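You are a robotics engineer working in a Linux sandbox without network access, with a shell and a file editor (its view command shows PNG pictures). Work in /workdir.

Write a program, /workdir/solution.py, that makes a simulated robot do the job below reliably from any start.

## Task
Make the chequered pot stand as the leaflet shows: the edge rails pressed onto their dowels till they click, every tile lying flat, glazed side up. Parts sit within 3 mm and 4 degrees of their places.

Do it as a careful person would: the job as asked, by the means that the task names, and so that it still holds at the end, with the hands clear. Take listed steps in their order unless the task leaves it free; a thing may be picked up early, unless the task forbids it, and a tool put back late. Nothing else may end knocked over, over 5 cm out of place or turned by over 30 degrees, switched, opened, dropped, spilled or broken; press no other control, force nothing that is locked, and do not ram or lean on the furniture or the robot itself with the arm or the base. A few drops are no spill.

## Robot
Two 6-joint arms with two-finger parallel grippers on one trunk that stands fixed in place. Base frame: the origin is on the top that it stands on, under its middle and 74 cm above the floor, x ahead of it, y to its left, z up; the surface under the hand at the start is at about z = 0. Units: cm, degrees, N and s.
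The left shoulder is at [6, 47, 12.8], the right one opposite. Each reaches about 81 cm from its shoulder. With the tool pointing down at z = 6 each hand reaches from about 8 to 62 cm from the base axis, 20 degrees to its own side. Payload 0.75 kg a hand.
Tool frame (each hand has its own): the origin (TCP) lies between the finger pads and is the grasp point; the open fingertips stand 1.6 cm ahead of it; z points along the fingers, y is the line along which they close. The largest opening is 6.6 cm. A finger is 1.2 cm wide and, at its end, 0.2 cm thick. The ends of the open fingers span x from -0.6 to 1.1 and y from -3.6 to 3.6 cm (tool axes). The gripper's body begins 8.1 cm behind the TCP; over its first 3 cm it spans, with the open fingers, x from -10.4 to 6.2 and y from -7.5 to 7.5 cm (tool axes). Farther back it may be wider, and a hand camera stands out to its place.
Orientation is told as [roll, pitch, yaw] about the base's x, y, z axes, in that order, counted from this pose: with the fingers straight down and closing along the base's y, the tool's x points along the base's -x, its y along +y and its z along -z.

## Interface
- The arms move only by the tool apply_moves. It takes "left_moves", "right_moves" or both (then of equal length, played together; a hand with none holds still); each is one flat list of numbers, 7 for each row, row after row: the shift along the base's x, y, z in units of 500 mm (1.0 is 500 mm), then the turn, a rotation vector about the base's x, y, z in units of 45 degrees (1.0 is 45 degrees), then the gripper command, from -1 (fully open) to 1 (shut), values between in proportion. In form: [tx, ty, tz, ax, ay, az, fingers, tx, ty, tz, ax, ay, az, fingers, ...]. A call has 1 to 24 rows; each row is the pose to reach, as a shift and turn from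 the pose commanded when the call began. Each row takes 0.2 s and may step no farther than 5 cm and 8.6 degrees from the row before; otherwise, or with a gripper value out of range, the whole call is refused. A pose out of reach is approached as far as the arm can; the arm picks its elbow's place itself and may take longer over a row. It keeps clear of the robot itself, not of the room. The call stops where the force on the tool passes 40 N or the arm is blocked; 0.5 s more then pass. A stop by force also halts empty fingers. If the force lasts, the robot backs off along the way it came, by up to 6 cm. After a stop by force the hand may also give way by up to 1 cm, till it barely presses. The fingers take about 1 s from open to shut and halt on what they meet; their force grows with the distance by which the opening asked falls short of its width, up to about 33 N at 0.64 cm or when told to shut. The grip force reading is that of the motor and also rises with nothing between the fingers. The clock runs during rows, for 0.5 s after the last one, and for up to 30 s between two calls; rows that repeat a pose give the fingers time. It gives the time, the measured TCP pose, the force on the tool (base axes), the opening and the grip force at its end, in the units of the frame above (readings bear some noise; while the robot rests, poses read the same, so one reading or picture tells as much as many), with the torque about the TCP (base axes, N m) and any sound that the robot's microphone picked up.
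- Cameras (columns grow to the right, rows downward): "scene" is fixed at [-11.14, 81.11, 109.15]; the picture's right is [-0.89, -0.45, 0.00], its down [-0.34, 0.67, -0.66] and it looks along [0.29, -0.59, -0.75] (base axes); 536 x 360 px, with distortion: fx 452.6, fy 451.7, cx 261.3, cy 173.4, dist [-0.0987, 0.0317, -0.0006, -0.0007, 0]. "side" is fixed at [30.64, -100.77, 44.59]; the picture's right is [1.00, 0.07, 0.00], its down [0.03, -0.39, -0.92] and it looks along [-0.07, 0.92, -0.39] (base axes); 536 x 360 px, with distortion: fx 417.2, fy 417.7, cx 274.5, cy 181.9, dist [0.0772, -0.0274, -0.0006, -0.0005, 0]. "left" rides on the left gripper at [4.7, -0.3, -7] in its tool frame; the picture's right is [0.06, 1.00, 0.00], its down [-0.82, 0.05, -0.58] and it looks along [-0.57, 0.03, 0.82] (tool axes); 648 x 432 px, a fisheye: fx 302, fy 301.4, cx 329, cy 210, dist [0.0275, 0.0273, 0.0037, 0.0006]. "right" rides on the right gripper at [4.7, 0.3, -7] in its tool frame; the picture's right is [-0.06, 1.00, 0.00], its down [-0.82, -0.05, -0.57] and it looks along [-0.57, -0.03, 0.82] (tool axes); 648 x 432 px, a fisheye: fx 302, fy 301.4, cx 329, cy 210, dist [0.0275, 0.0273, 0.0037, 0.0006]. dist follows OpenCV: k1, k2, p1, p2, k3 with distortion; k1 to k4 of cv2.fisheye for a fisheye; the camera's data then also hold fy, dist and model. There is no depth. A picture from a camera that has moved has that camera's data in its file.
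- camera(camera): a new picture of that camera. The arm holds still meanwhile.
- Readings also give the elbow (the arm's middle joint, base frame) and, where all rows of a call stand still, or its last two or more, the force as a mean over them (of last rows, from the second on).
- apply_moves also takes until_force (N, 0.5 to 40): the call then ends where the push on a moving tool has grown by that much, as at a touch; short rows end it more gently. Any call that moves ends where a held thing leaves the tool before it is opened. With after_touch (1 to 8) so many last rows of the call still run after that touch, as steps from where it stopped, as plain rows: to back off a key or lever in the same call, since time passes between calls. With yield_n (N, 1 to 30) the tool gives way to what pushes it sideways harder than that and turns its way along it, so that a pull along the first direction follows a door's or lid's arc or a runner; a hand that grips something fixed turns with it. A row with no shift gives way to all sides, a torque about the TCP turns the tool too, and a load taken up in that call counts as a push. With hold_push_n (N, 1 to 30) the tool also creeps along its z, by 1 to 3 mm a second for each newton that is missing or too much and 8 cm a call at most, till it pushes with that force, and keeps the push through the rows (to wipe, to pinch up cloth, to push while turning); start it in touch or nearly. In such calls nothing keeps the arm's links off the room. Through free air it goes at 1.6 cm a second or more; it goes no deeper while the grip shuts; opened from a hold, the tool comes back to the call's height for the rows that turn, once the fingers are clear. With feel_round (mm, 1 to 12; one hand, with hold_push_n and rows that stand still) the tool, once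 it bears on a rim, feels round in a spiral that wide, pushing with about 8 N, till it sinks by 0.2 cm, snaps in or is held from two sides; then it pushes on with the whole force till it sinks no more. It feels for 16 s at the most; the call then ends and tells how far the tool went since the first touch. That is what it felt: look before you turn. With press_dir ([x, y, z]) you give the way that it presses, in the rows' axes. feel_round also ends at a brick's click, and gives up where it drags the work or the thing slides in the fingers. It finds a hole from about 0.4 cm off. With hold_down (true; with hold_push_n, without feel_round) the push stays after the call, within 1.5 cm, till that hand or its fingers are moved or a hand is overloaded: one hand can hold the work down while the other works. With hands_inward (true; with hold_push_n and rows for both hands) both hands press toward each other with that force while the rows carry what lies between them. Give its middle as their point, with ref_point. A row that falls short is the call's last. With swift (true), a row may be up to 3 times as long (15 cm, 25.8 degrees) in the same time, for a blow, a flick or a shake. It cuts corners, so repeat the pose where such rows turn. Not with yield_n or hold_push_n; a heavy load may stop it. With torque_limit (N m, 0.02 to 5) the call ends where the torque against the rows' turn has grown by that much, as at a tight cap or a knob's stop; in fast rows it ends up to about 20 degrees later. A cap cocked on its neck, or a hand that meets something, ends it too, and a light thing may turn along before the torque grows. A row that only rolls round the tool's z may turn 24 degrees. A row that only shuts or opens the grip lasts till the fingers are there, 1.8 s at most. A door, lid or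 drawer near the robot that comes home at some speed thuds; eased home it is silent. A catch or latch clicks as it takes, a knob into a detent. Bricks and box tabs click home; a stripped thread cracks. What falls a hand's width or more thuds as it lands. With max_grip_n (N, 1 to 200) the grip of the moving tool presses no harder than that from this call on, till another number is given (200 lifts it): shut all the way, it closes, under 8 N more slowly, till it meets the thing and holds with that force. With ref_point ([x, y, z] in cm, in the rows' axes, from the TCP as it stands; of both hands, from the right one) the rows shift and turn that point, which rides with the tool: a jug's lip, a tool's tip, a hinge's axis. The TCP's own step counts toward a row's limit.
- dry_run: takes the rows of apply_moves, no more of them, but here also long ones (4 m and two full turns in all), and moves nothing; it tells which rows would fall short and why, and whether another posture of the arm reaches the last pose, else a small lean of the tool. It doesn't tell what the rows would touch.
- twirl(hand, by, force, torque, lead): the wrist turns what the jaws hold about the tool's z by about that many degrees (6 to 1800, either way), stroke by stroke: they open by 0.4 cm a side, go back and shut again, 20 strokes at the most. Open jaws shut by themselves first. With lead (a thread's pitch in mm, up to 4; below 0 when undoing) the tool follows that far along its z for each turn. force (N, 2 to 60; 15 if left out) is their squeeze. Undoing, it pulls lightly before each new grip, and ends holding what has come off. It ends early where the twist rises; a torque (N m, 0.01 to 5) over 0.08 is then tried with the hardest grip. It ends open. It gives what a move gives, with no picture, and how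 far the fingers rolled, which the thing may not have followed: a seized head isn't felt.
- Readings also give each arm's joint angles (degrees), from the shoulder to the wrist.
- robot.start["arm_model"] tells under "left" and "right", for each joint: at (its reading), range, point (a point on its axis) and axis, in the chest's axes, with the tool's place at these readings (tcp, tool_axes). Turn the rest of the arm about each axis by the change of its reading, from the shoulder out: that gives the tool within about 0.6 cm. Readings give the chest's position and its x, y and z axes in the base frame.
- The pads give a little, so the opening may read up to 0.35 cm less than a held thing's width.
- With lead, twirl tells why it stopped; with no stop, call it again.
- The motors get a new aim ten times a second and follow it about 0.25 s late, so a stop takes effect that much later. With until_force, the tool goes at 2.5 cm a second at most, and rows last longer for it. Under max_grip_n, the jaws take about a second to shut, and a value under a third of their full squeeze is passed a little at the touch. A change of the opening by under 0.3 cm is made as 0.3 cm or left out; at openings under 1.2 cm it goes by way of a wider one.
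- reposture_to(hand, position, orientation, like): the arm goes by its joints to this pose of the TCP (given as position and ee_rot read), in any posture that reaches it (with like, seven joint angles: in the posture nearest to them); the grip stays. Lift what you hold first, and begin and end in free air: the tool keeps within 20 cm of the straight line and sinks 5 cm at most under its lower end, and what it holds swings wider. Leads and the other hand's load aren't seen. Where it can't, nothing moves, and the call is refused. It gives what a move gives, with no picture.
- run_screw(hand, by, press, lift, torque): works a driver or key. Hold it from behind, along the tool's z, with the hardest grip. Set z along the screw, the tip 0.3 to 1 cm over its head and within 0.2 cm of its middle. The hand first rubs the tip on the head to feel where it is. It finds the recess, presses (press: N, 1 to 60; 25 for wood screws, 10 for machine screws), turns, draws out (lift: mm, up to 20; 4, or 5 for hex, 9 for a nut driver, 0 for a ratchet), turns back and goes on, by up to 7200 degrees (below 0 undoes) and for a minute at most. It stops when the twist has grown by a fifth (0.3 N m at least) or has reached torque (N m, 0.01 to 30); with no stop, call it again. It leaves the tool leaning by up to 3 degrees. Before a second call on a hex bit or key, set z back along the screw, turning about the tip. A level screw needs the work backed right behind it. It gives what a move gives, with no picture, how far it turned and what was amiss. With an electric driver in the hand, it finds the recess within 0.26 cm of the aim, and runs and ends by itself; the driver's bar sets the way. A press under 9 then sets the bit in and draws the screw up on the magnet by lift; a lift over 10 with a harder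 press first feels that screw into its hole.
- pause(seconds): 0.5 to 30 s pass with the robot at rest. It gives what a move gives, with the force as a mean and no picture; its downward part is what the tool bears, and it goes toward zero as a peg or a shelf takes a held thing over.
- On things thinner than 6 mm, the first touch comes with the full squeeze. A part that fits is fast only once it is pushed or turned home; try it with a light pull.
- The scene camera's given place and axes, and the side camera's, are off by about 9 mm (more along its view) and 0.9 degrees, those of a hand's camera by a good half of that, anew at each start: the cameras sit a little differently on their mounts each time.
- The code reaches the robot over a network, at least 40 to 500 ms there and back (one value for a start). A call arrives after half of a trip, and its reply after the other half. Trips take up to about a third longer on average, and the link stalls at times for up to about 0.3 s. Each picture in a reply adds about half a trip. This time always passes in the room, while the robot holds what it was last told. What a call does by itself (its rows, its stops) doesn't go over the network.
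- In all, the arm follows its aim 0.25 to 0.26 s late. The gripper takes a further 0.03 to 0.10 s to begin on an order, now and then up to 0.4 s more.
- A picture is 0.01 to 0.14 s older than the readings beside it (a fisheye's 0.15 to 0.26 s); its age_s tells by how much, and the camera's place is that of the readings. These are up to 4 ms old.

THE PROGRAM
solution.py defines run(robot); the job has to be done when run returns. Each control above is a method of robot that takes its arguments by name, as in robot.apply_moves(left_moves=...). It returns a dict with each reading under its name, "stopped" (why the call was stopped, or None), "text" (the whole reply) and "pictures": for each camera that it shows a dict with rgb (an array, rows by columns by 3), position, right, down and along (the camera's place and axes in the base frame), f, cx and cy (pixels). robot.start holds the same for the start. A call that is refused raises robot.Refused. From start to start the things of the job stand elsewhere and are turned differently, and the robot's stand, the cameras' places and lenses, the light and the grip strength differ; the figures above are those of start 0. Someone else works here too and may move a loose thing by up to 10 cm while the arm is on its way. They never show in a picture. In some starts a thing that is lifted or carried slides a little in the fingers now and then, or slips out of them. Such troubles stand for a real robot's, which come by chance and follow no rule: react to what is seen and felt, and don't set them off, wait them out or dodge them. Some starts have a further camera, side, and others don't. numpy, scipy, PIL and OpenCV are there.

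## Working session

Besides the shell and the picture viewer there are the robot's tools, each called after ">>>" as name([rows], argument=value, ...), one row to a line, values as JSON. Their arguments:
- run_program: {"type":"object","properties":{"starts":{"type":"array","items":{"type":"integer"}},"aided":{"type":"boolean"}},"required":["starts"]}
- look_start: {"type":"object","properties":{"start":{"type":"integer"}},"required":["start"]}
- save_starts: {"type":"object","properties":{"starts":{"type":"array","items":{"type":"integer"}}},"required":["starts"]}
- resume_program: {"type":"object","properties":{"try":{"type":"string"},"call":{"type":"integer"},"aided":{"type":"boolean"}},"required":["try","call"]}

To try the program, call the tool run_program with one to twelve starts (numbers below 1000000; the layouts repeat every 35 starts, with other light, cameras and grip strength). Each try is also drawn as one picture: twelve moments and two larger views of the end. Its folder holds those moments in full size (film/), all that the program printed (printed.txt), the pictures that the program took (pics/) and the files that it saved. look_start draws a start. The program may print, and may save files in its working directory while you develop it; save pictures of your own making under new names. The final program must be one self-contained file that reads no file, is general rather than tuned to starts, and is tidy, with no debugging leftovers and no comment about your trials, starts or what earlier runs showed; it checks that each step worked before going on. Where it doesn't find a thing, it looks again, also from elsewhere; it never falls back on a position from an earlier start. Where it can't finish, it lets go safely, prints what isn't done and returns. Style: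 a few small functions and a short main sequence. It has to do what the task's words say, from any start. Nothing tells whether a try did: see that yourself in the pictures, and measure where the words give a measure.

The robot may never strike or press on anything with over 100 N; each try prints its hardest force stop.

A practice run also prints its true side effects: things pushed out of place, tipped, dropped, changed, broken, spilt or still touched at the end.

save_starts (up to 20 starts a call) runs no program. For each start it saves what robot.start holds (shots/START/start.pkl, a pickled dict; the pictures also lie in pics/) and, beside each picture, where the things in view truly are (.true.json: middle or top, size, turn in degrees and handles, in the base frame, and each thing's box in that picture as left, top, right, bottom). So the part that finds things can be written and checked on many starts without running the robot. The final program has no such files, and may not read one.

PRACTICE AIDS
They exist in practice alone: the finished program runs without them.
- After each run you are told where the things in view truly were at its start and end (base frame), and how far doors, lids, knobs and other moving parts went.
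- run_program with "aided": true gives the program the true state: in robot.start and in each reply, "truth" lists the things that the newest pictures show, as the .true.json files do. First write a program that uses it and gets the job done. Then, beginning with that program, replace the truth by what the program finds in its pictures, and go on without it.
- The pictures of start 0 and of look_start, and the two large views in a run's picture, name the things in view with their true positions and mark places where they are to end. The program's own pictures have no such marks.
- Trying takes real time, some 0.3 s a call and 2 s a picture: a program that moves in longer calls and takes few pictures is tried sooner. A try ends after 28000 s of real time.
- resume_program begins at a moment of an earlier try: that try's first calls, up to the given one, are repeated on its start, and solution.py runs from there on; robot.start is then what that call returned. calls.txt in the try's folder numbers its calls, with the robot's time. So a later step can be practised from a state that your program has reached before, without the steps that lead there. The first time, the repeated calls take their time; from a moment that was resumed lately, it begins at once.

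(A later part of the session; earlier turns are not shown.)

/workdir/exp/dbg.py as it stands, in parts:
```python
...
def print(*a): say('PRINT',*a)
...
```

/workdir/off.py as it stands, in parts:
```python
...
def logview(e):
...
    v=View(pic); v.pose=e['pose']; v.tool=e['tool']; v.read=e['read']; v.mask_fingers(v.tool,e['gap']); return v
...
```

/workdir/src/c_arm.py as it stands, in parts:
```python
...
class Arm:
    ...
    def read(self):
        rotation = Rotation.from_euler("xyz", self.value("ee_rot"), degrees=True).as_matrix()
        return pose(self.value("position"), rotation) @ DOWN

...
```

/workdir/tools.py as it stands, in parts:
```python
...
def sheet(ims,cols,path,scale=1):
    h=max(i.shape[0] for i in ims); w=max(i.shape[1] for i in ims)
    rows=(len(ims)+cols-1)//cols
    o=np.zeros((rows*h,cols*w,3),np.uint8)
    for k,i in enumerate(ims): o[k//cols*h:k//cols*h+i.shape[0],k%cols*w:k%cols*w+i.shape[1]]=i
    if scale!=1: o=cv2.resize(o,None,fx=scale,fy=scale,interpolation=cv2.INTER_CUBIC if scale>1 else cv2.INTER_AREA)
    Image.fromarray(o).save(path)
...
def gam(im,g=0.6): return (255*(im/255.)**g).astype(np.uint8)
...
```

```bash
wrap('pick_up',lambda r,s,a,p,h:say('  held pic',NP[0],'tilt was',round(tilt(p.pose)),to_vector(h@a.held.pose),'bite',round(bite(p.kind,inv(a.held.pose)),2),a.opening()))
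_held=see_held
def see_held(arm,view,just_taken=False):
    b=arm.held.pose; _held(arm,view,just_taken); d=to_vector(inv(b)@arm.held.pose)
    if not just_taken and (abs(d[:3]).max()>.1 or abs(d[3:]).max()>1): say('  held changed pic',NP[0],d)
_mb=measure_board; LASTQ=[0]
def measure_board(*a,**k):
    r=_mb(*a,**k); LASTQ[0]=max(LASTQ[0],r[1]); return r
_sb=see_board
def see_board(scene,arm,view,*a):
    b=scene.board; LASTQ[0]=0; r=_sb(scene,arm,view,*a)
    if r is None or LASTQ[0]<.7 or distance(r,b)>.25: say('  board pic',NP[0],round(LASTQ[0],2),r is not None and difference(r,b))
    return r
wrap('line_up',lambda r,s,a,p,rim:say('  lined',difference(a.tool(),a.raised(r,.35))))
_sink=sink
def sink(arm,touch,depth):
    n=NC[0]; r=_sink(arm,touch,depth); say('  sink',r,'steps',NC[0]-n,'depth',round(depth,2),difference(arm.tool(),touch)[:3],arm.value('force')); return r
wrap('inspect',lambda r,s,a,p,v:say('  inspect pic',NP[0],r,near(s.board@p.pose)))
wrap('press_home',lambda r,s,a,p:say('  pressed',[e['reply'][a.name+'_force'] for e in LOG if e['tag']=='play' and e['reply'].get('heard')][-1:]))
_run=run
def run(robot):
    try: _run(Rb(robot))
    except BaseException: say(traceback.format_exc()); raise
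    finally: say('END cpu',round(time.process_time())); dump()
E
python3 - <<'E'
s=open('/workdir/off.py').read()
s=s.replace("for f in ('a_geometry','b_vision','b2_find','c_arm','d_scene','e_pick'): exec(open(f'/workdir/src/{f}.py').read())","import glob\nfor f in ('a_geometry','b_vision','b2_find','c_arm','d_scene','e_pick','f_fit','g_main'): exec(open(f'/workdir/src/{f}.py').read())")
s=s.replace("    v=View(e['pic']);","    pic=dict(e['pic'])\n    if pic['rgb'].ndim<3: pic['rgb']=cv2.imdecode(pic['rgb'],1)\n    v=View(pic);")
s+='''def log(n): return pickle.load(open(glob.glob(f'/workdir/runs/{n}/log.pkl')[0],'rb'))
def pics(n): return {e['k']:e for e in log(n) if e['tag']=='pic'}
def scene_of(st):
    sc=Scene.__new__(Scene); sc.board=st['board']; sc.leaflet=st['leaflet']; sc.loose=[Part(*p) for p in st['loose']]; sc.fitted=[Part(*p) for p in st['fitted']]; sc.arms=[]; sc.active=None
    for n,d in st['arms'].items():
        a=Arm.__new__(Arm); a.__dict__.update(d); a.held=d['held'] and Part(*d['held']); sc.arms.append(a)
        if n==st['active']: sc.active=a
    return sc
'''
open('/workdir/off.py','w').write(s)
E
cat > mk.sh <<'E'
#!/bin/bash
# mk.sh [extra files]: build solution.py
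cd /workdir; cat src/{a_geometry,b_vision,b2_find,c_arm,d_scene,e_pick,f_fit,g_main}.py "$@" > solution.py; python3 -m py_compile solution.py && wc -l solution.py
E
./mk.sh exp/dbg.py
cat > /tmp/a.py <<'E'
exec(open('/workdir/off.py').read())
import time
sc=Scene(Fake(load(0)))
# offline plan check on all layouts
for s in range(35):
    tr=truth(s); L=[t for t in tr if 'long' in t['name']]; S=[t for t in tr if 'short' in t['name']]
    yb=L[0]['centre'][1]-27.8 if L else S[0]['centre'][1]+32
    sc.board=level(37,yb,2.8); sc.leaflet=shift(52.2,yb-2); sc.fitted=[]; sc.active=None
    sc.loose=[Part(t['name'].split()[0],level(*t['centre'],t['yaw'])) for t in tr if 'tile' in t['name']]
    sc.loose+=[Part('long',level(x,yb+27.8,1.75,90)) for x in (41.5,47)]+[Part('short',level(x,yb-32,1.75,90)) for x in (41.5,47)]
    out=''; t0=time.time(); worst=0
    try:
      for it in range(30):
        P=sc.open_places()
        if not P: break
        P=[p for p in P if p.kind==P[0].kind]
        arm,part,hold,place=choose(sc,P); sc.active=arm; c=best_pick(sc,arm,part,hold)[0]; sc.loose.remove(part)
        if place is None:
            arm.held=Part(part.kind,inv(hold)); sp=free_spot(sc,arm,sc.arms[arm is sc.arms[0]]); sc.loose.append(Part(part.kind,sp)); out+=f' {arm.name[0]}~{part.kind[0]}'; arm.held=None
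        else:
            sc.fitted.append(place); d=best_drop(sc,arm,part.kind,sc.board@place.pose,hold)[0]; out+=f' {arm.name[0].upper()}'+(f'({c:.0f},{d:.0f})' if c+d>3 else '')
    except Trouble as e: out+=' !!'+str(e)
    print(s,round(yb),len(tr),out,round(time.time()-t0))
E
python3 /tmp/a.py
```

```text
1317 solution.py
0 -5 16  L L R R R R R L L L L R R R R L 1
1 5 16  L L R r~s L L L L R R R R R R L L L 1
2 0 16  L L R r~s L L L L R R R R R R R L L 1
3 -5 16  L L R R R R R L L L L L L R R R 1
4 5 16  L L R r~s L L L L R R R R R R L L L 1
5 -5 16  L L R R R R R L L L L L R R R R 1
6 -5 16  L L R R R R R L L L L L L R R R 1
7 5 16  L L R r~s L L L L R R R R R R L L L 1
8 -5 16  L L R R R R R L L L L L R R R R 1
9 -5 16  L L R R R R R L L L L L L R R R 1
10 -5 16  L L R R R R R L L L L L L R R R 1
11 -5 16  L L R R R R R L L L L L R R R R 1
12 5 16  L L R r~s L L L L R R L L L L R R R 1
13 5 16  L L R r~s L L L L R R L L L L R R R 1
14 5 16  L L R r~s L L L L R R R R R L L L L 1
15 -5 16  L L R R R R R L L L L L R R R R 1
16 -5 16  L L R R R R R L L L L R R R R L 1
17 0 16  L L R r~s L L L L R R R R R R L L L 1
18 5 16  L L R r~s L L L L R R R R R R L L L 1
19 5 16  L L R r~s L L L L L R R R R R L L L 1
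20 5 16  L L R r~s L L L L R R R R R R L L L 1
21 5 16  L L R r~s L L L L R R L L L L R R R 1
22 5 16  L L R r~s L L L L R R L L L L R R R 1
23 0 16  L L R r~s L L L L R R R R R R L L L 1
24 0 16  L L R r~s L L L L R R R R R R R L L 1
25 5 16  L L R r~s L L L L R R L L L L R R R 1
26 -5 16  L L R R R R R L L L L L L R R R 1
27 5 16  L L R r~s L L L L R R L L L L R R R 1
28 -5 16  L L R R R R R L L L L L L R R R 1
29 -5 16  L L R R R R R L L L L L R R R R 1
30 -5 16  L L R R R R R L L L L L L R R R 1
31 5 16  L L R r~s L L L L R R L L L L R R R 1
32 -5 16  L L R R R R R L L L L L L R R R 1
33 10 16  L L R r~s L L L L R R L L L L R R R 1
34 5 16  L L R r~s L L L L R R R R R L L L L 1
```

>>> run_program(starts=[2,0], aided=true)

```text
start 2: the program crashed; ended at 521 s after 269 calls; force stops 1, the hardest at 45 N; side effects: none; picture: runs/019_start2/film.png
truly, at the start (base frame, cm): blue tile middle [17.7, 12.3, 1.4], turned 106.0 degrees; green tile middle [33.2, 41.6, 1.6], turned -91.0 degrees; blue tile middle [17.3, -22.4, 1.4], turned 27.0 degrees; green tile middle [24.9, -35.2, 1.8], turned 167.0 degrees; blue tile middle [33.4, 29.3, 1.8], turned 75.0 degrees; green tile middle [33.6, -42.8, 1.8], turned 145.0 degrees; blue tile middle [32.5, -32.5, 1.8], turned -87.0 degrees; green tile middle [22.3, -13.6, 1.8], turned -140.0 degrees; blue tile middle [32.5, 20.5, 1.8], turned -91.0 degrees; green tile middle [32.5, -24.5, 1.8], turned -92.0 degrees; blue tile middle [12.0, -34.0, 0.6], turned -3.0 degrees; green tile middle [9.4, 23.6, 0.6], turned -1.0 degrees; long edge rail middle [41.5, 27.8, 1.8], turned -90.0 degrees; long edge rail middle [47.0, 27.8, 1.8], turned -90.0 degrees; short edge rail middle [41.5, -32.0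, 1.8], turned 0.0 degrees; short edge rail middle [47.0, -32.0, 1.8], turned 0.0 degrees
truly, at the end (base frame, cm): blue tile middle [17.7, 12.3, 1.4], turned 105.0 degrees; green tile middle [33.2, 41.6, 1.6], turned -90.0 degrees; blue tile middle [17.3, -22.4, 1.4], turned 27.0 degrees; green tile middle [24.9, -35.2, 1.8], turned 167.0 degrees; blue tile middle [33.4, 29.3, 1.8], turned 75.0 degrees; green tile middle [33.6, -42.8, 1.8], turned 145.0 degrees; blue tile middle [32.5, -32.5, 1.8], turned -87.0 degrees; green tile middle [22.3, -13.6, 1.8], turned -140.0 degrees; blue tile middle [32.5, 20.5, 1.8], turned -91.0 degrees; green tile middle [32.5, -24.5, 1.8], turned -92.0 degrees; blue tile middle [12.0, -34.0, 0.6], turned -3.0 degrees; green tile middle [10.4, 23.4, 0.6], turned 4.0 degrees; long edge rail middle [45.8, 0.0, 3.4], turned 90.0 degrees; long edge rail middle [28.0, 0.0, 3.4], turned -90.0 degrees; short edge rail middle [37.2, 1.1, 3.9], turned -90.0 degrees; short edge rail middle [36.9, -11.5, 3.4], turned 90.0 degrees
art, hold)
    ~~~~~~~^^^^^^^^^^^^^^^^^^^^^^^^
  File "solution.py", line 1282, in g
    r=f(*a,**k)
  File "solution.py", line 974, in pick_up
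    go(scene, arm, above(6))
    ~~^^^^^^^^^^^^^^^^^^^^^^
  File "solution.py", line 708, in go
    arm.travel(*route, tool, speed=speed)
    ~~~~~~~~~~^^^^^^^^^^^^^^^^^^^^^^^^^^^
  File "solution.py", line 597, in travel
    self.drive(*stages, stages[-1], speed=speed)
    ~~~~~~~~~~^^^^^^^^^^^^^^^^^^^^^^^^^^^^^^^^^^
  File "solution.py", line 592, in drive
    self.play(poses)
    ~~~~~~~~~^^^^^^^
  File "solution.py", line 1266, in play
    try: _play(self,poses)
         ~~~~~^^^^^^^^^^^^
  File "solution.py", line 556, in play
    raise Trouble(self.reply["stopped"])
<run_path>.Trouble: stopped in row 5 (left hand): the force on the tool passed its limit at 45 N (the readings are from after the stop); the commanded pose is now the measured one

During handling of the above exception, another exception occurred:

Traceback (most recent call last):
  File "solution.py", line 1315, in run
    try: _run(Rb(robot))
         ~~~~^^^^^^^^^^^
  File "solution.py", line 1238, in run
    assemble(scene)
    ~~~~~~~~^^^^^^^
  File "solution.py", line 1229, in assemble
    recover(scene)
    ~~~~~~~^^^^^^^
  File "solution.py", line 1216, in recover
    look_round(scene, arm, [spot])
    ~~~~~~~~~~^^^^^^^^^^^^^^^^^^^^
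  File "solution.py", line 1282, in g
    r=f(*a,**k)
  File "solution.py", line 825, in look_round
    view = view_from(scene, arm, x, y, yaws=yaws)
  File "solution.py", line 724, in view_from
    go(scene, arm, tool)
    ~~^^^^^^^^^^^^^^^^^^
  File "solution.py", line 708, in go
    arm.travel(*route, tool, speed=speed)
    ~~~~~~~~~~^^^^^^^^^^^^^^^^^^^^^^^^^^^
  File "solution.py", line 597, in travel
    self.drive(*stages, stages[-1], speed=speed)
    ~~~~~~~~~~^^^^^^^^^^^^^^^^^^^^^^^^^^^^^^^^^^
  File "solution.py", line 592, in drive
    self.play(poses)
    ~~~~~~~~~^^^^^^^
  File "solution.py", line 1266, in play
    try: _play(self,poses)
         ~~~~~^^^^^^^^^^^^
  File "solution.py", line 556, in play
    raise Trouble(self.reply["stopped"])
<run_path>.Trouble: stopped in row 15 (left hand): the arm was blocked (hand on the robot's body); the commanded pose is now the measured one

start 0: the program crashed; ended at 1969 s after 1045 calls; force stops 1, the hardest at 44 N; side effects: none; picture: runs/019_start0/film.png
truly, at the start (base frame, cm): blue tile middle [18.1, 33.3, 1.5], turned 0.0 degrees; green tile middle [32.5, 31.5, 1.8], turned -86.0 degrees; blue tile middle [15.3, -32.8, 0.6], turned -100.0 degrees; green tile middle [16.8, -9.9, 1.3], turned 13.0 degrees; blue tile middle [32.5, 23.5, 1.8], turned -88.0 degrees; green tile middle [35.0, -49.8, 1.8], turned 96.0 degrees; blue tile middle [35.1, -42.0, 1.8], turned 86.0 degrees; green tile middle [16.2, 5.1, 1.2], turned 52.0 degrees; blue tile middle [32.5, 15.5, 1.8], turned -91.0 degrees; green tile middle [32.5, -29.5, 1.8], turned -92.0 degrees; blue tile middle [8.0, -15.7, 0.6], turned 136.0 degrees; green tile middle [3.7, 14.6, 0.6], turned 101.0 degrees; long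 edge rail middle [41.5, 22.8, 1.8], turned -90.0 degrees; long edge rail middle [47.0, 22.8, 1.8], turned -90.0 degrees; short edge rail middle [41.5, -37.0, 1.8], turned 0.0 degrees; short edge rail middle [47.0, -37.0, 1.8], turned 0.0 degrees
truly, at the end (base frame, cm): blue tile middle [18.1, 33.3, 1.5], turned 0.0 degrees; green tile middle [32.5, 31.5, 1.8], turned -86.0 degrees; blue tile middle [15.3, -32.8, 0.6], turned -100.0 degrees; green tile middle [16.8, -9.9, 1.3], turned 13.0 degrees; blue tile middle [32.5, 23.5, 1.8], turned -88.0 degrees; green tile middle [35.0, -49.8, 1.8], turned 96.0 degrees; blue tile middle [35.1, -42.0, 1.8], turned 86.0 degrees; green tile middle [16.2, 5.1, 1.2], turned 52.0 degrees; blue tile middle [32.5, 15.5, 1.8], turned -91.0 degrees; green tile middle [32.5, -29.5, 1.8], turned -92.0 degrees; blue tile middle [8.0, -15.7, 0.6], turned 136.0 degrees; green tile middle [3.7, 14.6, 0.6], turned 101.0 degrees; long edge rail middle [33.2, -5.0, 3.8], turned 91.0 degrees; long edge rail middle [28.1, -5.0, 3.4], turned -90.0 degrees; short edge rail middle [41.5, -37.0, 1.8], turned 0.0 degrees; short edge rail middle [47.0, -37.0, 1.8], turned 0.0 degrees
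Traceback (most recent call last):
  File "solution.py", line 1315, in run
    try: _run(Rb(robot))
         ~~~~^^^^^^^^^^^
  File "solution.py", line 1238, in run
    assemble(scene)
    ~~~~~~~~^^^^^^^
  File "solution.py", line 1223, in assemble
    next_step(scene)
    ~~~~~~~~~^^^^^^^
  File "solution.py", line 1282, in g
    r=f(*a,**k)
  File "solution.py", line 1194, in next_step
    arm, part, hold, place = choose(scene, places)
                             ~~~~~~^^^^^^^^^^^^^^^
  File "solution.py", line 1282, in g
    r=f(*a,**k)
  File "solution.py", line 911, in choose
    raise Trouble(f"no {NAME[kind]} is to be found")
<run_path>.Trouble: no long rail is to be found
```

```bash
cd /workdir; grep '^\[' runs/019_start2/out.txt | cut -c1-200 | head -60; echo; grep '^\[' runs/019_start0/out.txt | cut -c1-200 | head -42
```

```text
[21 39.1] calib 0.51 8 [37.01  0.57  0.55] (array([-1.43,  0.14,  0.02,  2.28,  2.01,  2.63,  0.25,  0.73,  0.26]), 0.97) (array([ 1.63, -0.12, -0.16, -5.94, -1.51,  0.1 , -0.82, -0.12, -0.31]), 0.98)
[38 73.1] survey {'blue': 6, 'green': 6, 'long': 2, 'short': 2}
[38 73.1] JOB left long [46.85 28.42  1.5 ] tilt 0 -> [-8.9  0. ] lean 20 x 0.9
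[50 97.6]   held pic 20 tilt was 1 [-0.    0.01  0.04  0.03  0.43 -0.05] bite 0.72 1.7
[58 118.8]   lined [-0.05 -0.03 -0.03  0.18 -0.04  0.03]
[59 120.1]   sink True steps 1 depth 0.7 [ 0.02  0.05 -0.49] [ 2.5 -3.2  4.7]
[65 126.1]   inspect pic 23 [ 0.03 -0.07  0.23  0.01  0.23  0.56] truth long  [28.1, 0.0, 3.5] yaw -90.0 tilt 0
[71 138.6]    !! snap 
[72 140.1]   pressed [[-2.8, 5.7, 11.8]]
[72 140.1] JOB left long [41.47 28.58  1.41] tilt 1 -> [8.9 0. ] lean 20 x 3.4
[83 164.5]   held pic 26 tilt was 1 [ 0.12  0.01  0.15 -0.07 -0.16 -0.06] bite 0.84 1.67
[90 183.9]   lined [-0.    0.02  0.07  0.08 -0.13 -0.15]
[92 186.4]   sink True steps 2 depth 0.7 [-0.03  0.03 -0.7 ] [-7.4  5.8  2.2]
[98 192.9]   inspect pic 29 [ 0.03  0.1   0.28  0.02  0.23 -0.45] truth long  [45.8, 0.0, 3.5] yaw 90.0 tilt 0
[103 202.6]    !! snap 
[104 204.8]   pressed [[-6.7, 7.2, 8.8]]
[104 204.8] JOB right short [ 47.09 -31.06   1.82] tilt 1 -> [  0.  -11.5] lean 20 x 0.9
[116 228.5]   held pic 32 tilt was 1 [ 0.03 -0.    0.04  0.93 -0.14 -0.26] bite 0.73 1.73
[123 245.9]   lined [ 0.04 -0.    0.08 -0.03 -0.21  0.19]
[128 251.7]   sink True steps 5 depth 0.7 [ 0.06 -0.04 -0.66] [-7.2 -5.9  2.8]
[134 257.8]   inspect pic 35 [-0.06 -0.01  0.1  -0.   -1.6  -0.05] truth short [36.9, -11.5, 3.5] yaw 90.0 tilt 0
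[140 267.9]    !! snap 
[141 269.5]   pressed [[-3.4, -3.5, 16.1]]
[141 269.5] JOB right short [ 41.57 -31.12   1.77] tilt 1 -> None lean 20 x 0.9
[143 274.2] PRINT Trying again: the short rail isn't where it was.
[146 280.2]  look_round right [ 42. -30.] {'blue': 6, 'green': 6, 'long': 0, 'short': 0}
[148 285.4]  look_round right [ 42. -27.] {'blue': 6, 'green': 6, 'long': 0, 'short': 1}
[148 285.4] JOB right short [ 48.03 -34.56   1.84] tilt 1 -> None lean 20 x 0.9
[157 301.0]   held pic 41 tilt was 0 [ 0.14 -0.01 -0.07  0.25 -0.37 -0.1 ] bite 0.62 1.7
[165 322.7] JOB left short [36.82  1.87  3.85] tilt 0 -> [ 0.  11.5] lean 20 x 0.9
[170 339.7] PRINT Trying again: the short rail isn't where it was.
[175 346.7]  look_round left [35.  2.] {'blue': 6, 'green': 6, 'long': 0, 'short': 0}
[178 357.1]  look_round right [ 42. -27.] {'blue': 6, 'green': 6, 'long': 0, 'short': 0}
[180 360.1]  look_round right [ 46. -39.] {'blue': 6, 'green': 6, 'long': 0, 'short': 0}
[182 363.4]  look_round right [ 26. -37.] {'blue': 6, 'green': 6, 'long': 0, 'short': 0}
[184 366.5]  look_round right [ 18. -23.] {'blue': 6, 'green': 6, 'long': 0, 'short': 0}
[186 369.9]  look_round right [18. -5.] {'blue': 6, 'green': 6, 'long': 0, 'short': 0}
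[188 373.2]  look_round right [35. -3.] {'blue': 6, 'green': 6, 'long': 0, 'short': 0}
[193 385.4]  look_round left [42. 29.] {'blue': 6, 'green': 6, 'long': 0, 'short': 0}
[195 388.4]  look_round left [46. 41.] {'blue': 6, 'green': 6, 'long': 0, 'short': 0}
[197 391.8]  look_round left [26. 39.] {'blue': 6, 'green': 6, 'long': 0, 'short': 0}
[199 395.1]  look_round left [18. 25.] {'blue': 6, 'green': 6, 'long': 0, 'short': 0}
[201 398.6]  look_round left [18.  7.] {'blue': 6, 'green': 6, 'long': 0, 'short': 0}
[203 401.9]  look_round left [35.  5.] {'blue': 6, 'green': 6, 'long': 0, 'short': 0}
[206 410.3]  look_round right [ 42. -27.] {'blue': 6, 'green': 6, 'long': 0, 'short': 0}
[208 413.3]  look_round right [ 46. -39.] {'blue': 6, 'green': 6, 'long': 0, 'short': 0}
[210 416.6]  look_round right [ 26. -37.] {'blue': 6, 'green': 6, 'long': 0, 'short': 0}
[212 419.8]  look_round right [ 18. -23.] {'blue': 6, 'green': 6, 'long': 0, 'short': 0}
[214 423.1]  look_round right [18. -5.] {'blue': 6, 'green': 6, 'long': 0, 'short': 1}
[214 423.1] JOB left short [36.82  1.83  4.51] tilt 1 -> [ 0.  11.5] lean 20 x 0.9
[218 429.9] PRINT Trying again: the short rail isn't where it was.
[225 441.9]  look_round left [27. 40.] {'blue': 6, 'green': 6, 'long': 0, 'short': 0}
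[228 448.0]  look_round right [ 42. -27.] {'blue': 6, 'green': 6, 'long': 0, 'short': 0}
[230 451.1]  look_round right [ 46. -39.] {'blue': 6, 'green': 6, 'long': 0, 'short': 0}
[232 454.3]  look_round right [ 26. -37.] {'blue': 6, 'green': 6, 'long': 0, 'short': 0}
[234 457.4]  look_round right [ 18. -23.] {'blue': 6, 'green': 6, 'long': 0, 'short': 0}
[236 460.8]  look_round right [18. -5.] {'blue': 6, 'green': 6, 'long': 0, 'short': 0}
[238 464.0]  look_round right [35. -3.] {'blue': 6, 'green': 6, 'long': 0, 'short': 0}
[243 474.9]  look_round left [42. 29.] {'blue': 6, 'green': 6, 'long': 0, 'short': 0}
[245 477.7]  look_round left [46. 41.] {'blue': 6, 'green': 6, 'long': 0, 'short': 0}

[21 35.0] calib 0.5 7 [37.19 -5.22 -0.26] (array([ 0.33,  0.1 ,  0.09, -2.19, -0.32,  1.27, -0.17,  0.24,  0.19]), 0.92) (array([-0.99, -0.36, -0.05,  3.8 , -0.94, -0.5 , -0.05,  0.29, -0.15]), 0.99)
[38 65.1] survey {'blue': 6, 'green': 5, 'long': 1, 'short': 2}
[40 70.1]  look_round right [ 42. -33.] {'blue': 6, 'green': 5, 'long': 1, 'short': 2}
[42 72.9]  look_round right [ 46. -45.] {'blue': 6, 'green': 5, 'long': 1, 'short': 2}
[44 76.1]  look_round right [ 26. -43.] {'blue': 6, 'green': 5, 'long': 1, 'short': 2}
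[46 79.1]  look_round right [ 18. -29.] {'blue': 6, 'green': 5, 'long': 1, 'short': 2}
[48 82.2]  look_round right [ 18. -11.] {'blue': 6, 'green': 5, 'long': 1, 'short': 2}
[50 85.3]  look_round right [35. -9.] {'blue': 6, 'green': 5, 'long': 1, 'short': 2}
[53 95.1]  look_round left [42. 23.] {'blue': 6, 'green': 5, 'long': 1, 'short': 2}
[55 97.9]  look_round left [46. 35.] {'blue': 6, 'green': 5, 'long': 1, 'short': 2}
[57 101.1]  look_round left [26. 33.] {'blue': 6, 'green': 5, 'long': 1, 'short': 2}
[59 104.0]  look_round left [18. 19.] {'blue': 6, 'green': 6, 'long': 1, 'short': 2}
[61 107.3]  look_round left [18.  1.] {'blue': 6, 'green': 6, 'long': 1, 'short': 2}
[63 110.5]  look_round left [35. -1.] {'blue': 6, 'green': 6, 'long': 1, 'short': 2}
[66 118.2]  look_round right [ 42. -33.] {'blue': 6, 'green': 6, 'long': 1, 'short': 2}
[68 121.0]  look_round right [ 46. -45.] {'blue': 6, 'green': 6, 'long': 1, 'short': 2}
[70 124.2]  look_round right [ 26. -43.] {'blue': 6, 'green': 6, 'long': 1, 'short': 2}
[72 127.5]  look_round right [ 18. -29.] {'blue': 6, 'green': 6, 'long': 1, 'short': 2}
[74 130.8]  look_round right [ 18. -11.] {'blue': 6, 'green': 6, 'long': 1, 'short': 2}
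[76 133.8]  look_round right [35. -9.] {'blue': 6, 'green': 6, 'long': 1, 'short': 2}
[79 140.6]  look_round left [42. 23.] {'blue': 6, 'green': 6, 'long': 2, 'short': 2}
[79 140.6] JOB left long [47.37 22.6   1.66] tilt 1 -> [-8.9  0. ] lean 20 x 0.9
[88 156.9]   held pic 39 tilt was 1 [-0.   -0.02  0.11 -1.77  0.05 -0.11] bite 0.79 1.71
[94 170.0]   lined [ 0.    0.02 -0.06  0.1   0.11 -0.05]
[97 173.0]   sink True steps 3 depth 0.7 [-0.06  0.16 -0.57] [-1.4  1.9  2.7]
[103 178.2]   inspect pic 42 [ 0.18  0.06  0.02 -0.05 -0.04 -0.07] truth long  [28.1, -5.0, 3.5] yaw -90.0 tilt 0
[112 195.2]    !! snap 
[113 197.1]   pressed [[-0.5, 2.7, 17.7]]
[113 197.1] JOB left long [41.76 22.6   1.71] tilt 0 -> [8.9 0. ] lean 28 x 6.1
[123 216.3]   held pic 45 tilt was 0 [ 0.18  0.01  0.03 -0.69 -0.19 -0.13] bite 0.72 1.68
[126 219.2]   board pic 46 0.26 False
[139 249.7]    !! None stopped in row 6 (left hand): the force on the tool passed its limit at 44 N (the readings are from after the stop); the commanded pose is now the mea
[139 249.7] PRINT Trying again: stopped in row 6 (left hand): the force on the tool passed its limit at 44 N (the readings are from after the stop); the commanded pose is now the measured one.
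[151 275.3]  look_round left [47. 35.] {'blue': 6, 'green': 6, 'long': 1, 'short': 2}
[151 275.3] JOB right long [33.35 -5.2   3.85] tilt 0 -> [8.9 0. ] lean 20 x 0.9
[155 284.6] PRINT Trying again: the long rail isn't where it was.
[158 289.0]  look_round right [33. -6.] {'blue': 6, 'green': 6, 'long': 0, 'short': 2}
[160 293.3]  look_round right [ 42. -33.] {'blue': 6, 'green': 6, 'long': 0, 'short': 2}
[162 296.2]  look_round right [ 46. -45.] {'blue': 6, 'green': 6, 'long': 0, 'short': 2}
[164 299.6]  look_round right [ 26. -43.] {'blue': 6, 'green': 6, 'long': 0, 'short': 2}
[166 302.6]  look_round right [ 18. -29.] {'blue': 6, 'green': 6, 'long': 0, 'short': 2}
[168 305.8]  look_round right [ 18. -11.] {'blue': 6, 'green': 6, 'long': 0, 'short': 2}
```

```bash
cd /workdir; cat > /tmp/a.py <<'E'
exec(open('/workdir/off.py').read())
P=pics('019_start2'); Q=pics('019_start0')
print([(k,e['call'],e['where']) for k,e in P.items() if 35<k<47]); print([(k,e['call'],e['where']) for k,e in Q.items() if 44<k<54])
ims=[gam(logview(e).image,.7) for e in (P[42],P[43],P[44],Q[11],Q[13],Q[24],Q[46],Q[47],Q[48])]
sheet(ims,3,'v/a.png',.75)
for L,a,b in ((log('019_start0'),123,141),(log('019_start2'),260,270)):
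  for e in L:
    if e['tag']=='play' and a<=e['call']<=b: print(e['call'],e['n'],e['rows'],e['where'],e['tool'][:3,3],e['aim'][:3,3],np.round(e['reply'][e['n']+'_joint angles']),e['reply'][e['n']+'_force'])
E
python3 /tmp/a.py; grep '^\[' runs/019_start2/out.txt | cut -c1-200 | tail -7
```

```text
[(36, 143, 'pick_up'), (37, 146, 'recover'), (38, 148, 'search'), (39, 150, 'pick_up'), (40, 153, 'pick_up'), (41, 157, 'pick_up'), (42, 170, 'pick_up'), (43, 175, 'recover'), (44, 178, 'search'), (45, 180, 'search'), (46, 182, 'search')]
[(45, 123, 'pick_up'), (46, 126, 'line_up'), (47, 128, 'line_up>locate_board'), (48, 132, 'line_up>locate_board'), (49, 137, 'line_up>locate_board'), (50, 151, 'recover'), (51, 155, 'pick_up'), (52, 158, 'recover'), (53, 160, 'search')]
125 left 35 line_up [42.22 14.49 10.07] [45.82  0.36  8.07] [ 46.  58.   0.  26. -13. 126. -24.] [-0.8, 0.4, 0.5]
127 left 8 line_up>locate_board [41.03 14.37  9.68] [36.12 -2.52 19.16] [ 47.  56.   0.  30. -13. 126. -22.] [13.9, -14.8, -0.7]
131 left 59 line_up>locate_board [41.29 19.2   9.54] [36.1  -0.26 19.16] [ 48.  37.   0.  66. -24. 101. -68.] [-8.7, 9.0, -2.8]
136 left 73 line_up>locate_board [39.98 15.98  9.59] [33.89 -4.96 19.19] [ 43.  53.   0.  38.  -2. 125.   1.] [-13.8, 12.4, -2.1]
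139 left 53 line_up>locate_board [46.68 34.63  3.07] [46.9  34.24  3.37] [  30.   15.    0.  118.  -50.   37. -108.] [-5.0, 4.2, 0.7]
140 left 3 recover [47.   34.38  4.81] [47.39 33.96  6.39] [  30.   13.    0.  118.  -50.   38. -108.] [1.0, 1.1, -6.3]
261 right 8 search [ 17.73 -23.95  20.01] [ 18.07 -23.85  19.44] [ 55. -14.   0. 112.   9.  89.  50.] [-2.8, -6.0, -3.6]
263 right 9 search [18.01 -5.46 19.96] [17.66 -5.26 19.78] [69. 16.  0. 76. 11. 91. 65.] [-1.5, -3.2, -0.3]
265 right 15 pick_up>park [ 27.19 -41.74  22.61] [ 27.64 -42.61  22.25] [ 13. -28.   0. 117.  -1.  88.   8.] [6.0, 2.4, 4.5]
267 left 34 pick_up [12.74 11.16 10.2 ] [15.78 13.36 10.28] [ 107.   19.    0.  143. -102.   85.  -51.] [1.9, -3.4, 3.1]
268 left 3 recover [12.89 11.25 11.65] [15.75 13.26 12.32] [ 107.   16.    0.  143. -102.   85.  -51.] [-2.5, -3.1, -6.0]
269 left 48 recover [14.06 11.23 15.06] [14.92 13.17 14.27] [101.  26.   0.  98. -53. 109. -68.] [0.2, 2.4, 0.2]
[264 504.9]  look_round right [18. -5.] {'blue': 6, 'green': 6, 'long': 0, 'short': 1}
[264 504.9] JOB left short [36.82  1.87  4.5 ] tilt 1 -> [ 0.  11.5] lean 20 x 0.9
[267 516.0]    !! None stopped in row 5 (left hand): the force on the tool passed its limit at 45 N (the readings are from after the stop); the commanded pose is now the mea
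[267 516.0] PRINT Trying again: stopped in row 5 (left hand): the force on the tool passed its limit at 45 N (the readings are from after the stop); the commanded pose is now the measured one.
[269 520.9]    !! None stopped in row 15 (left hand): the arm was blocked (hand on the robot's body); the commanded pose is now the measured one
[269 520.9] Traceback (most recent call last):
[269 520.9] END cpu 31
```

View /workdir/v/a.png

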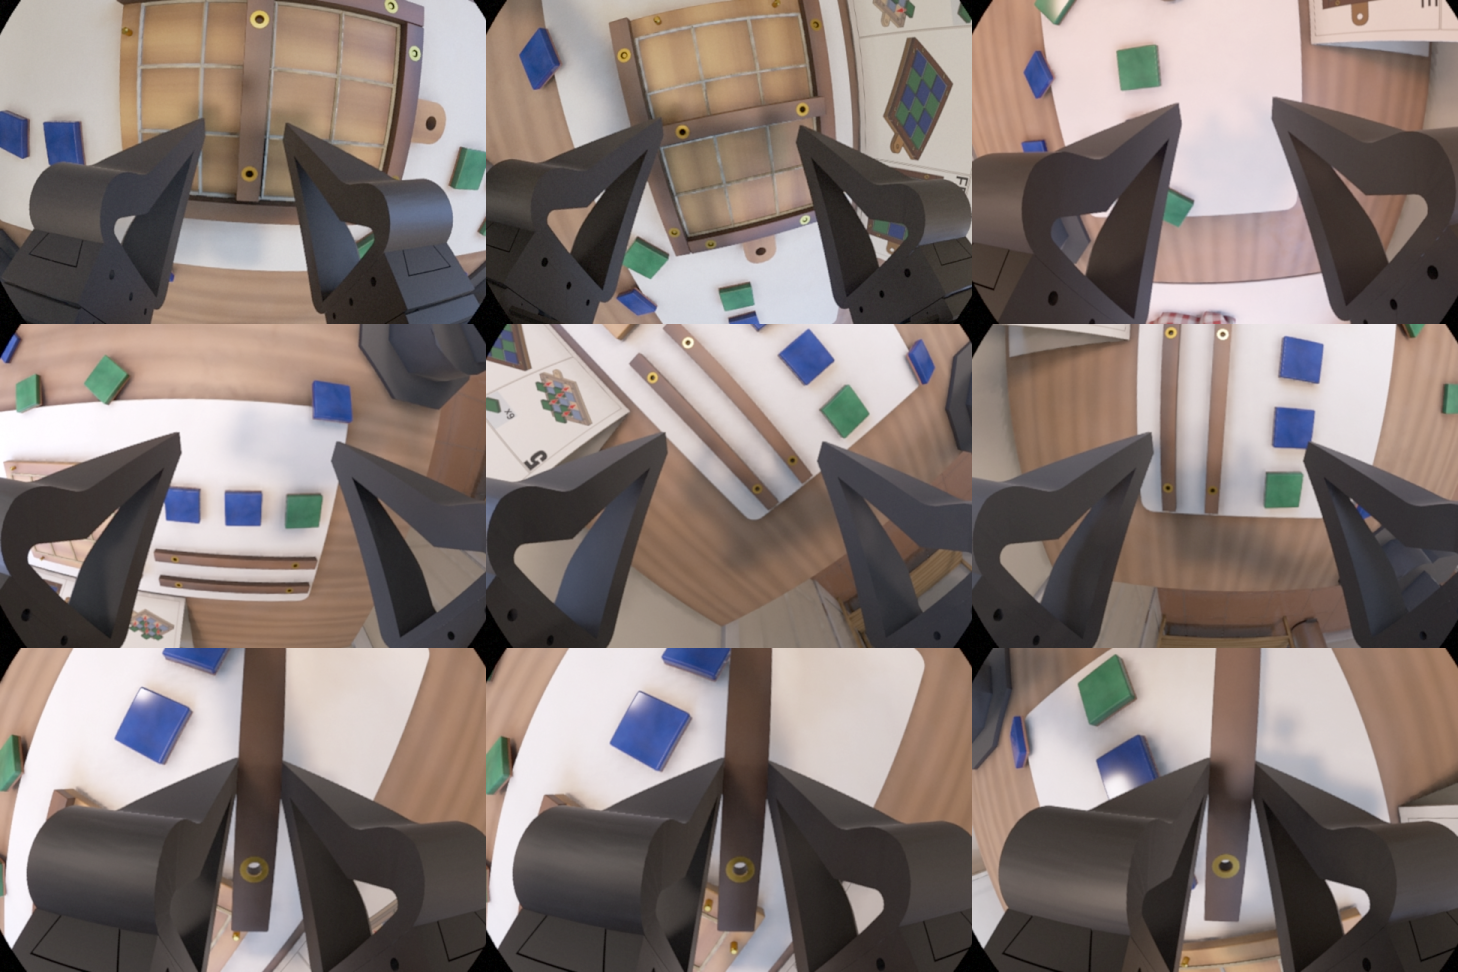

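```bash
cd /workdir; ls; wc -l src/*; cat mk.sh
```

```text
__pycache__
ba.py
ba2.py
ba3.py
ba4.py
ba5.py
dow.py
exp
fitboard.py
fitfinger.py
hid.py
hid2.py
jd.py
jd2.py
leaf.py
mk.sh
off.py
out.txt
pics
recs.pkl
recs2.pkl
recs3.pkl
recs4.pkl
recs5.pkl
runs
sh.py
shots
solution.py
src
st.py
st59.pkl
start0
straight.py
t1.py
t2.py
t3.py
tools.py
v
vis0.py
vis1.py
vt.py
   97 src/a_geometry.py
  124 src/b2_find.py
  268 src/b_vision.py
  153 src/c_arm.py
  207 src/d_scene.py
  184 src/e_pick.py
  152 src/f_fit.py
   54 src/g_main.py
 1239 total
#!/bin/bash
# mk.sh [extra files]: build solution.py
cd /workdir; cat src/{a_geometry,b_vision,b2_find,c_arm,d_scene,e_pick,f_fit,g_main}.py "$@" > solution.py; python3 -m py_compile solution.py && wc -l solution.py
```

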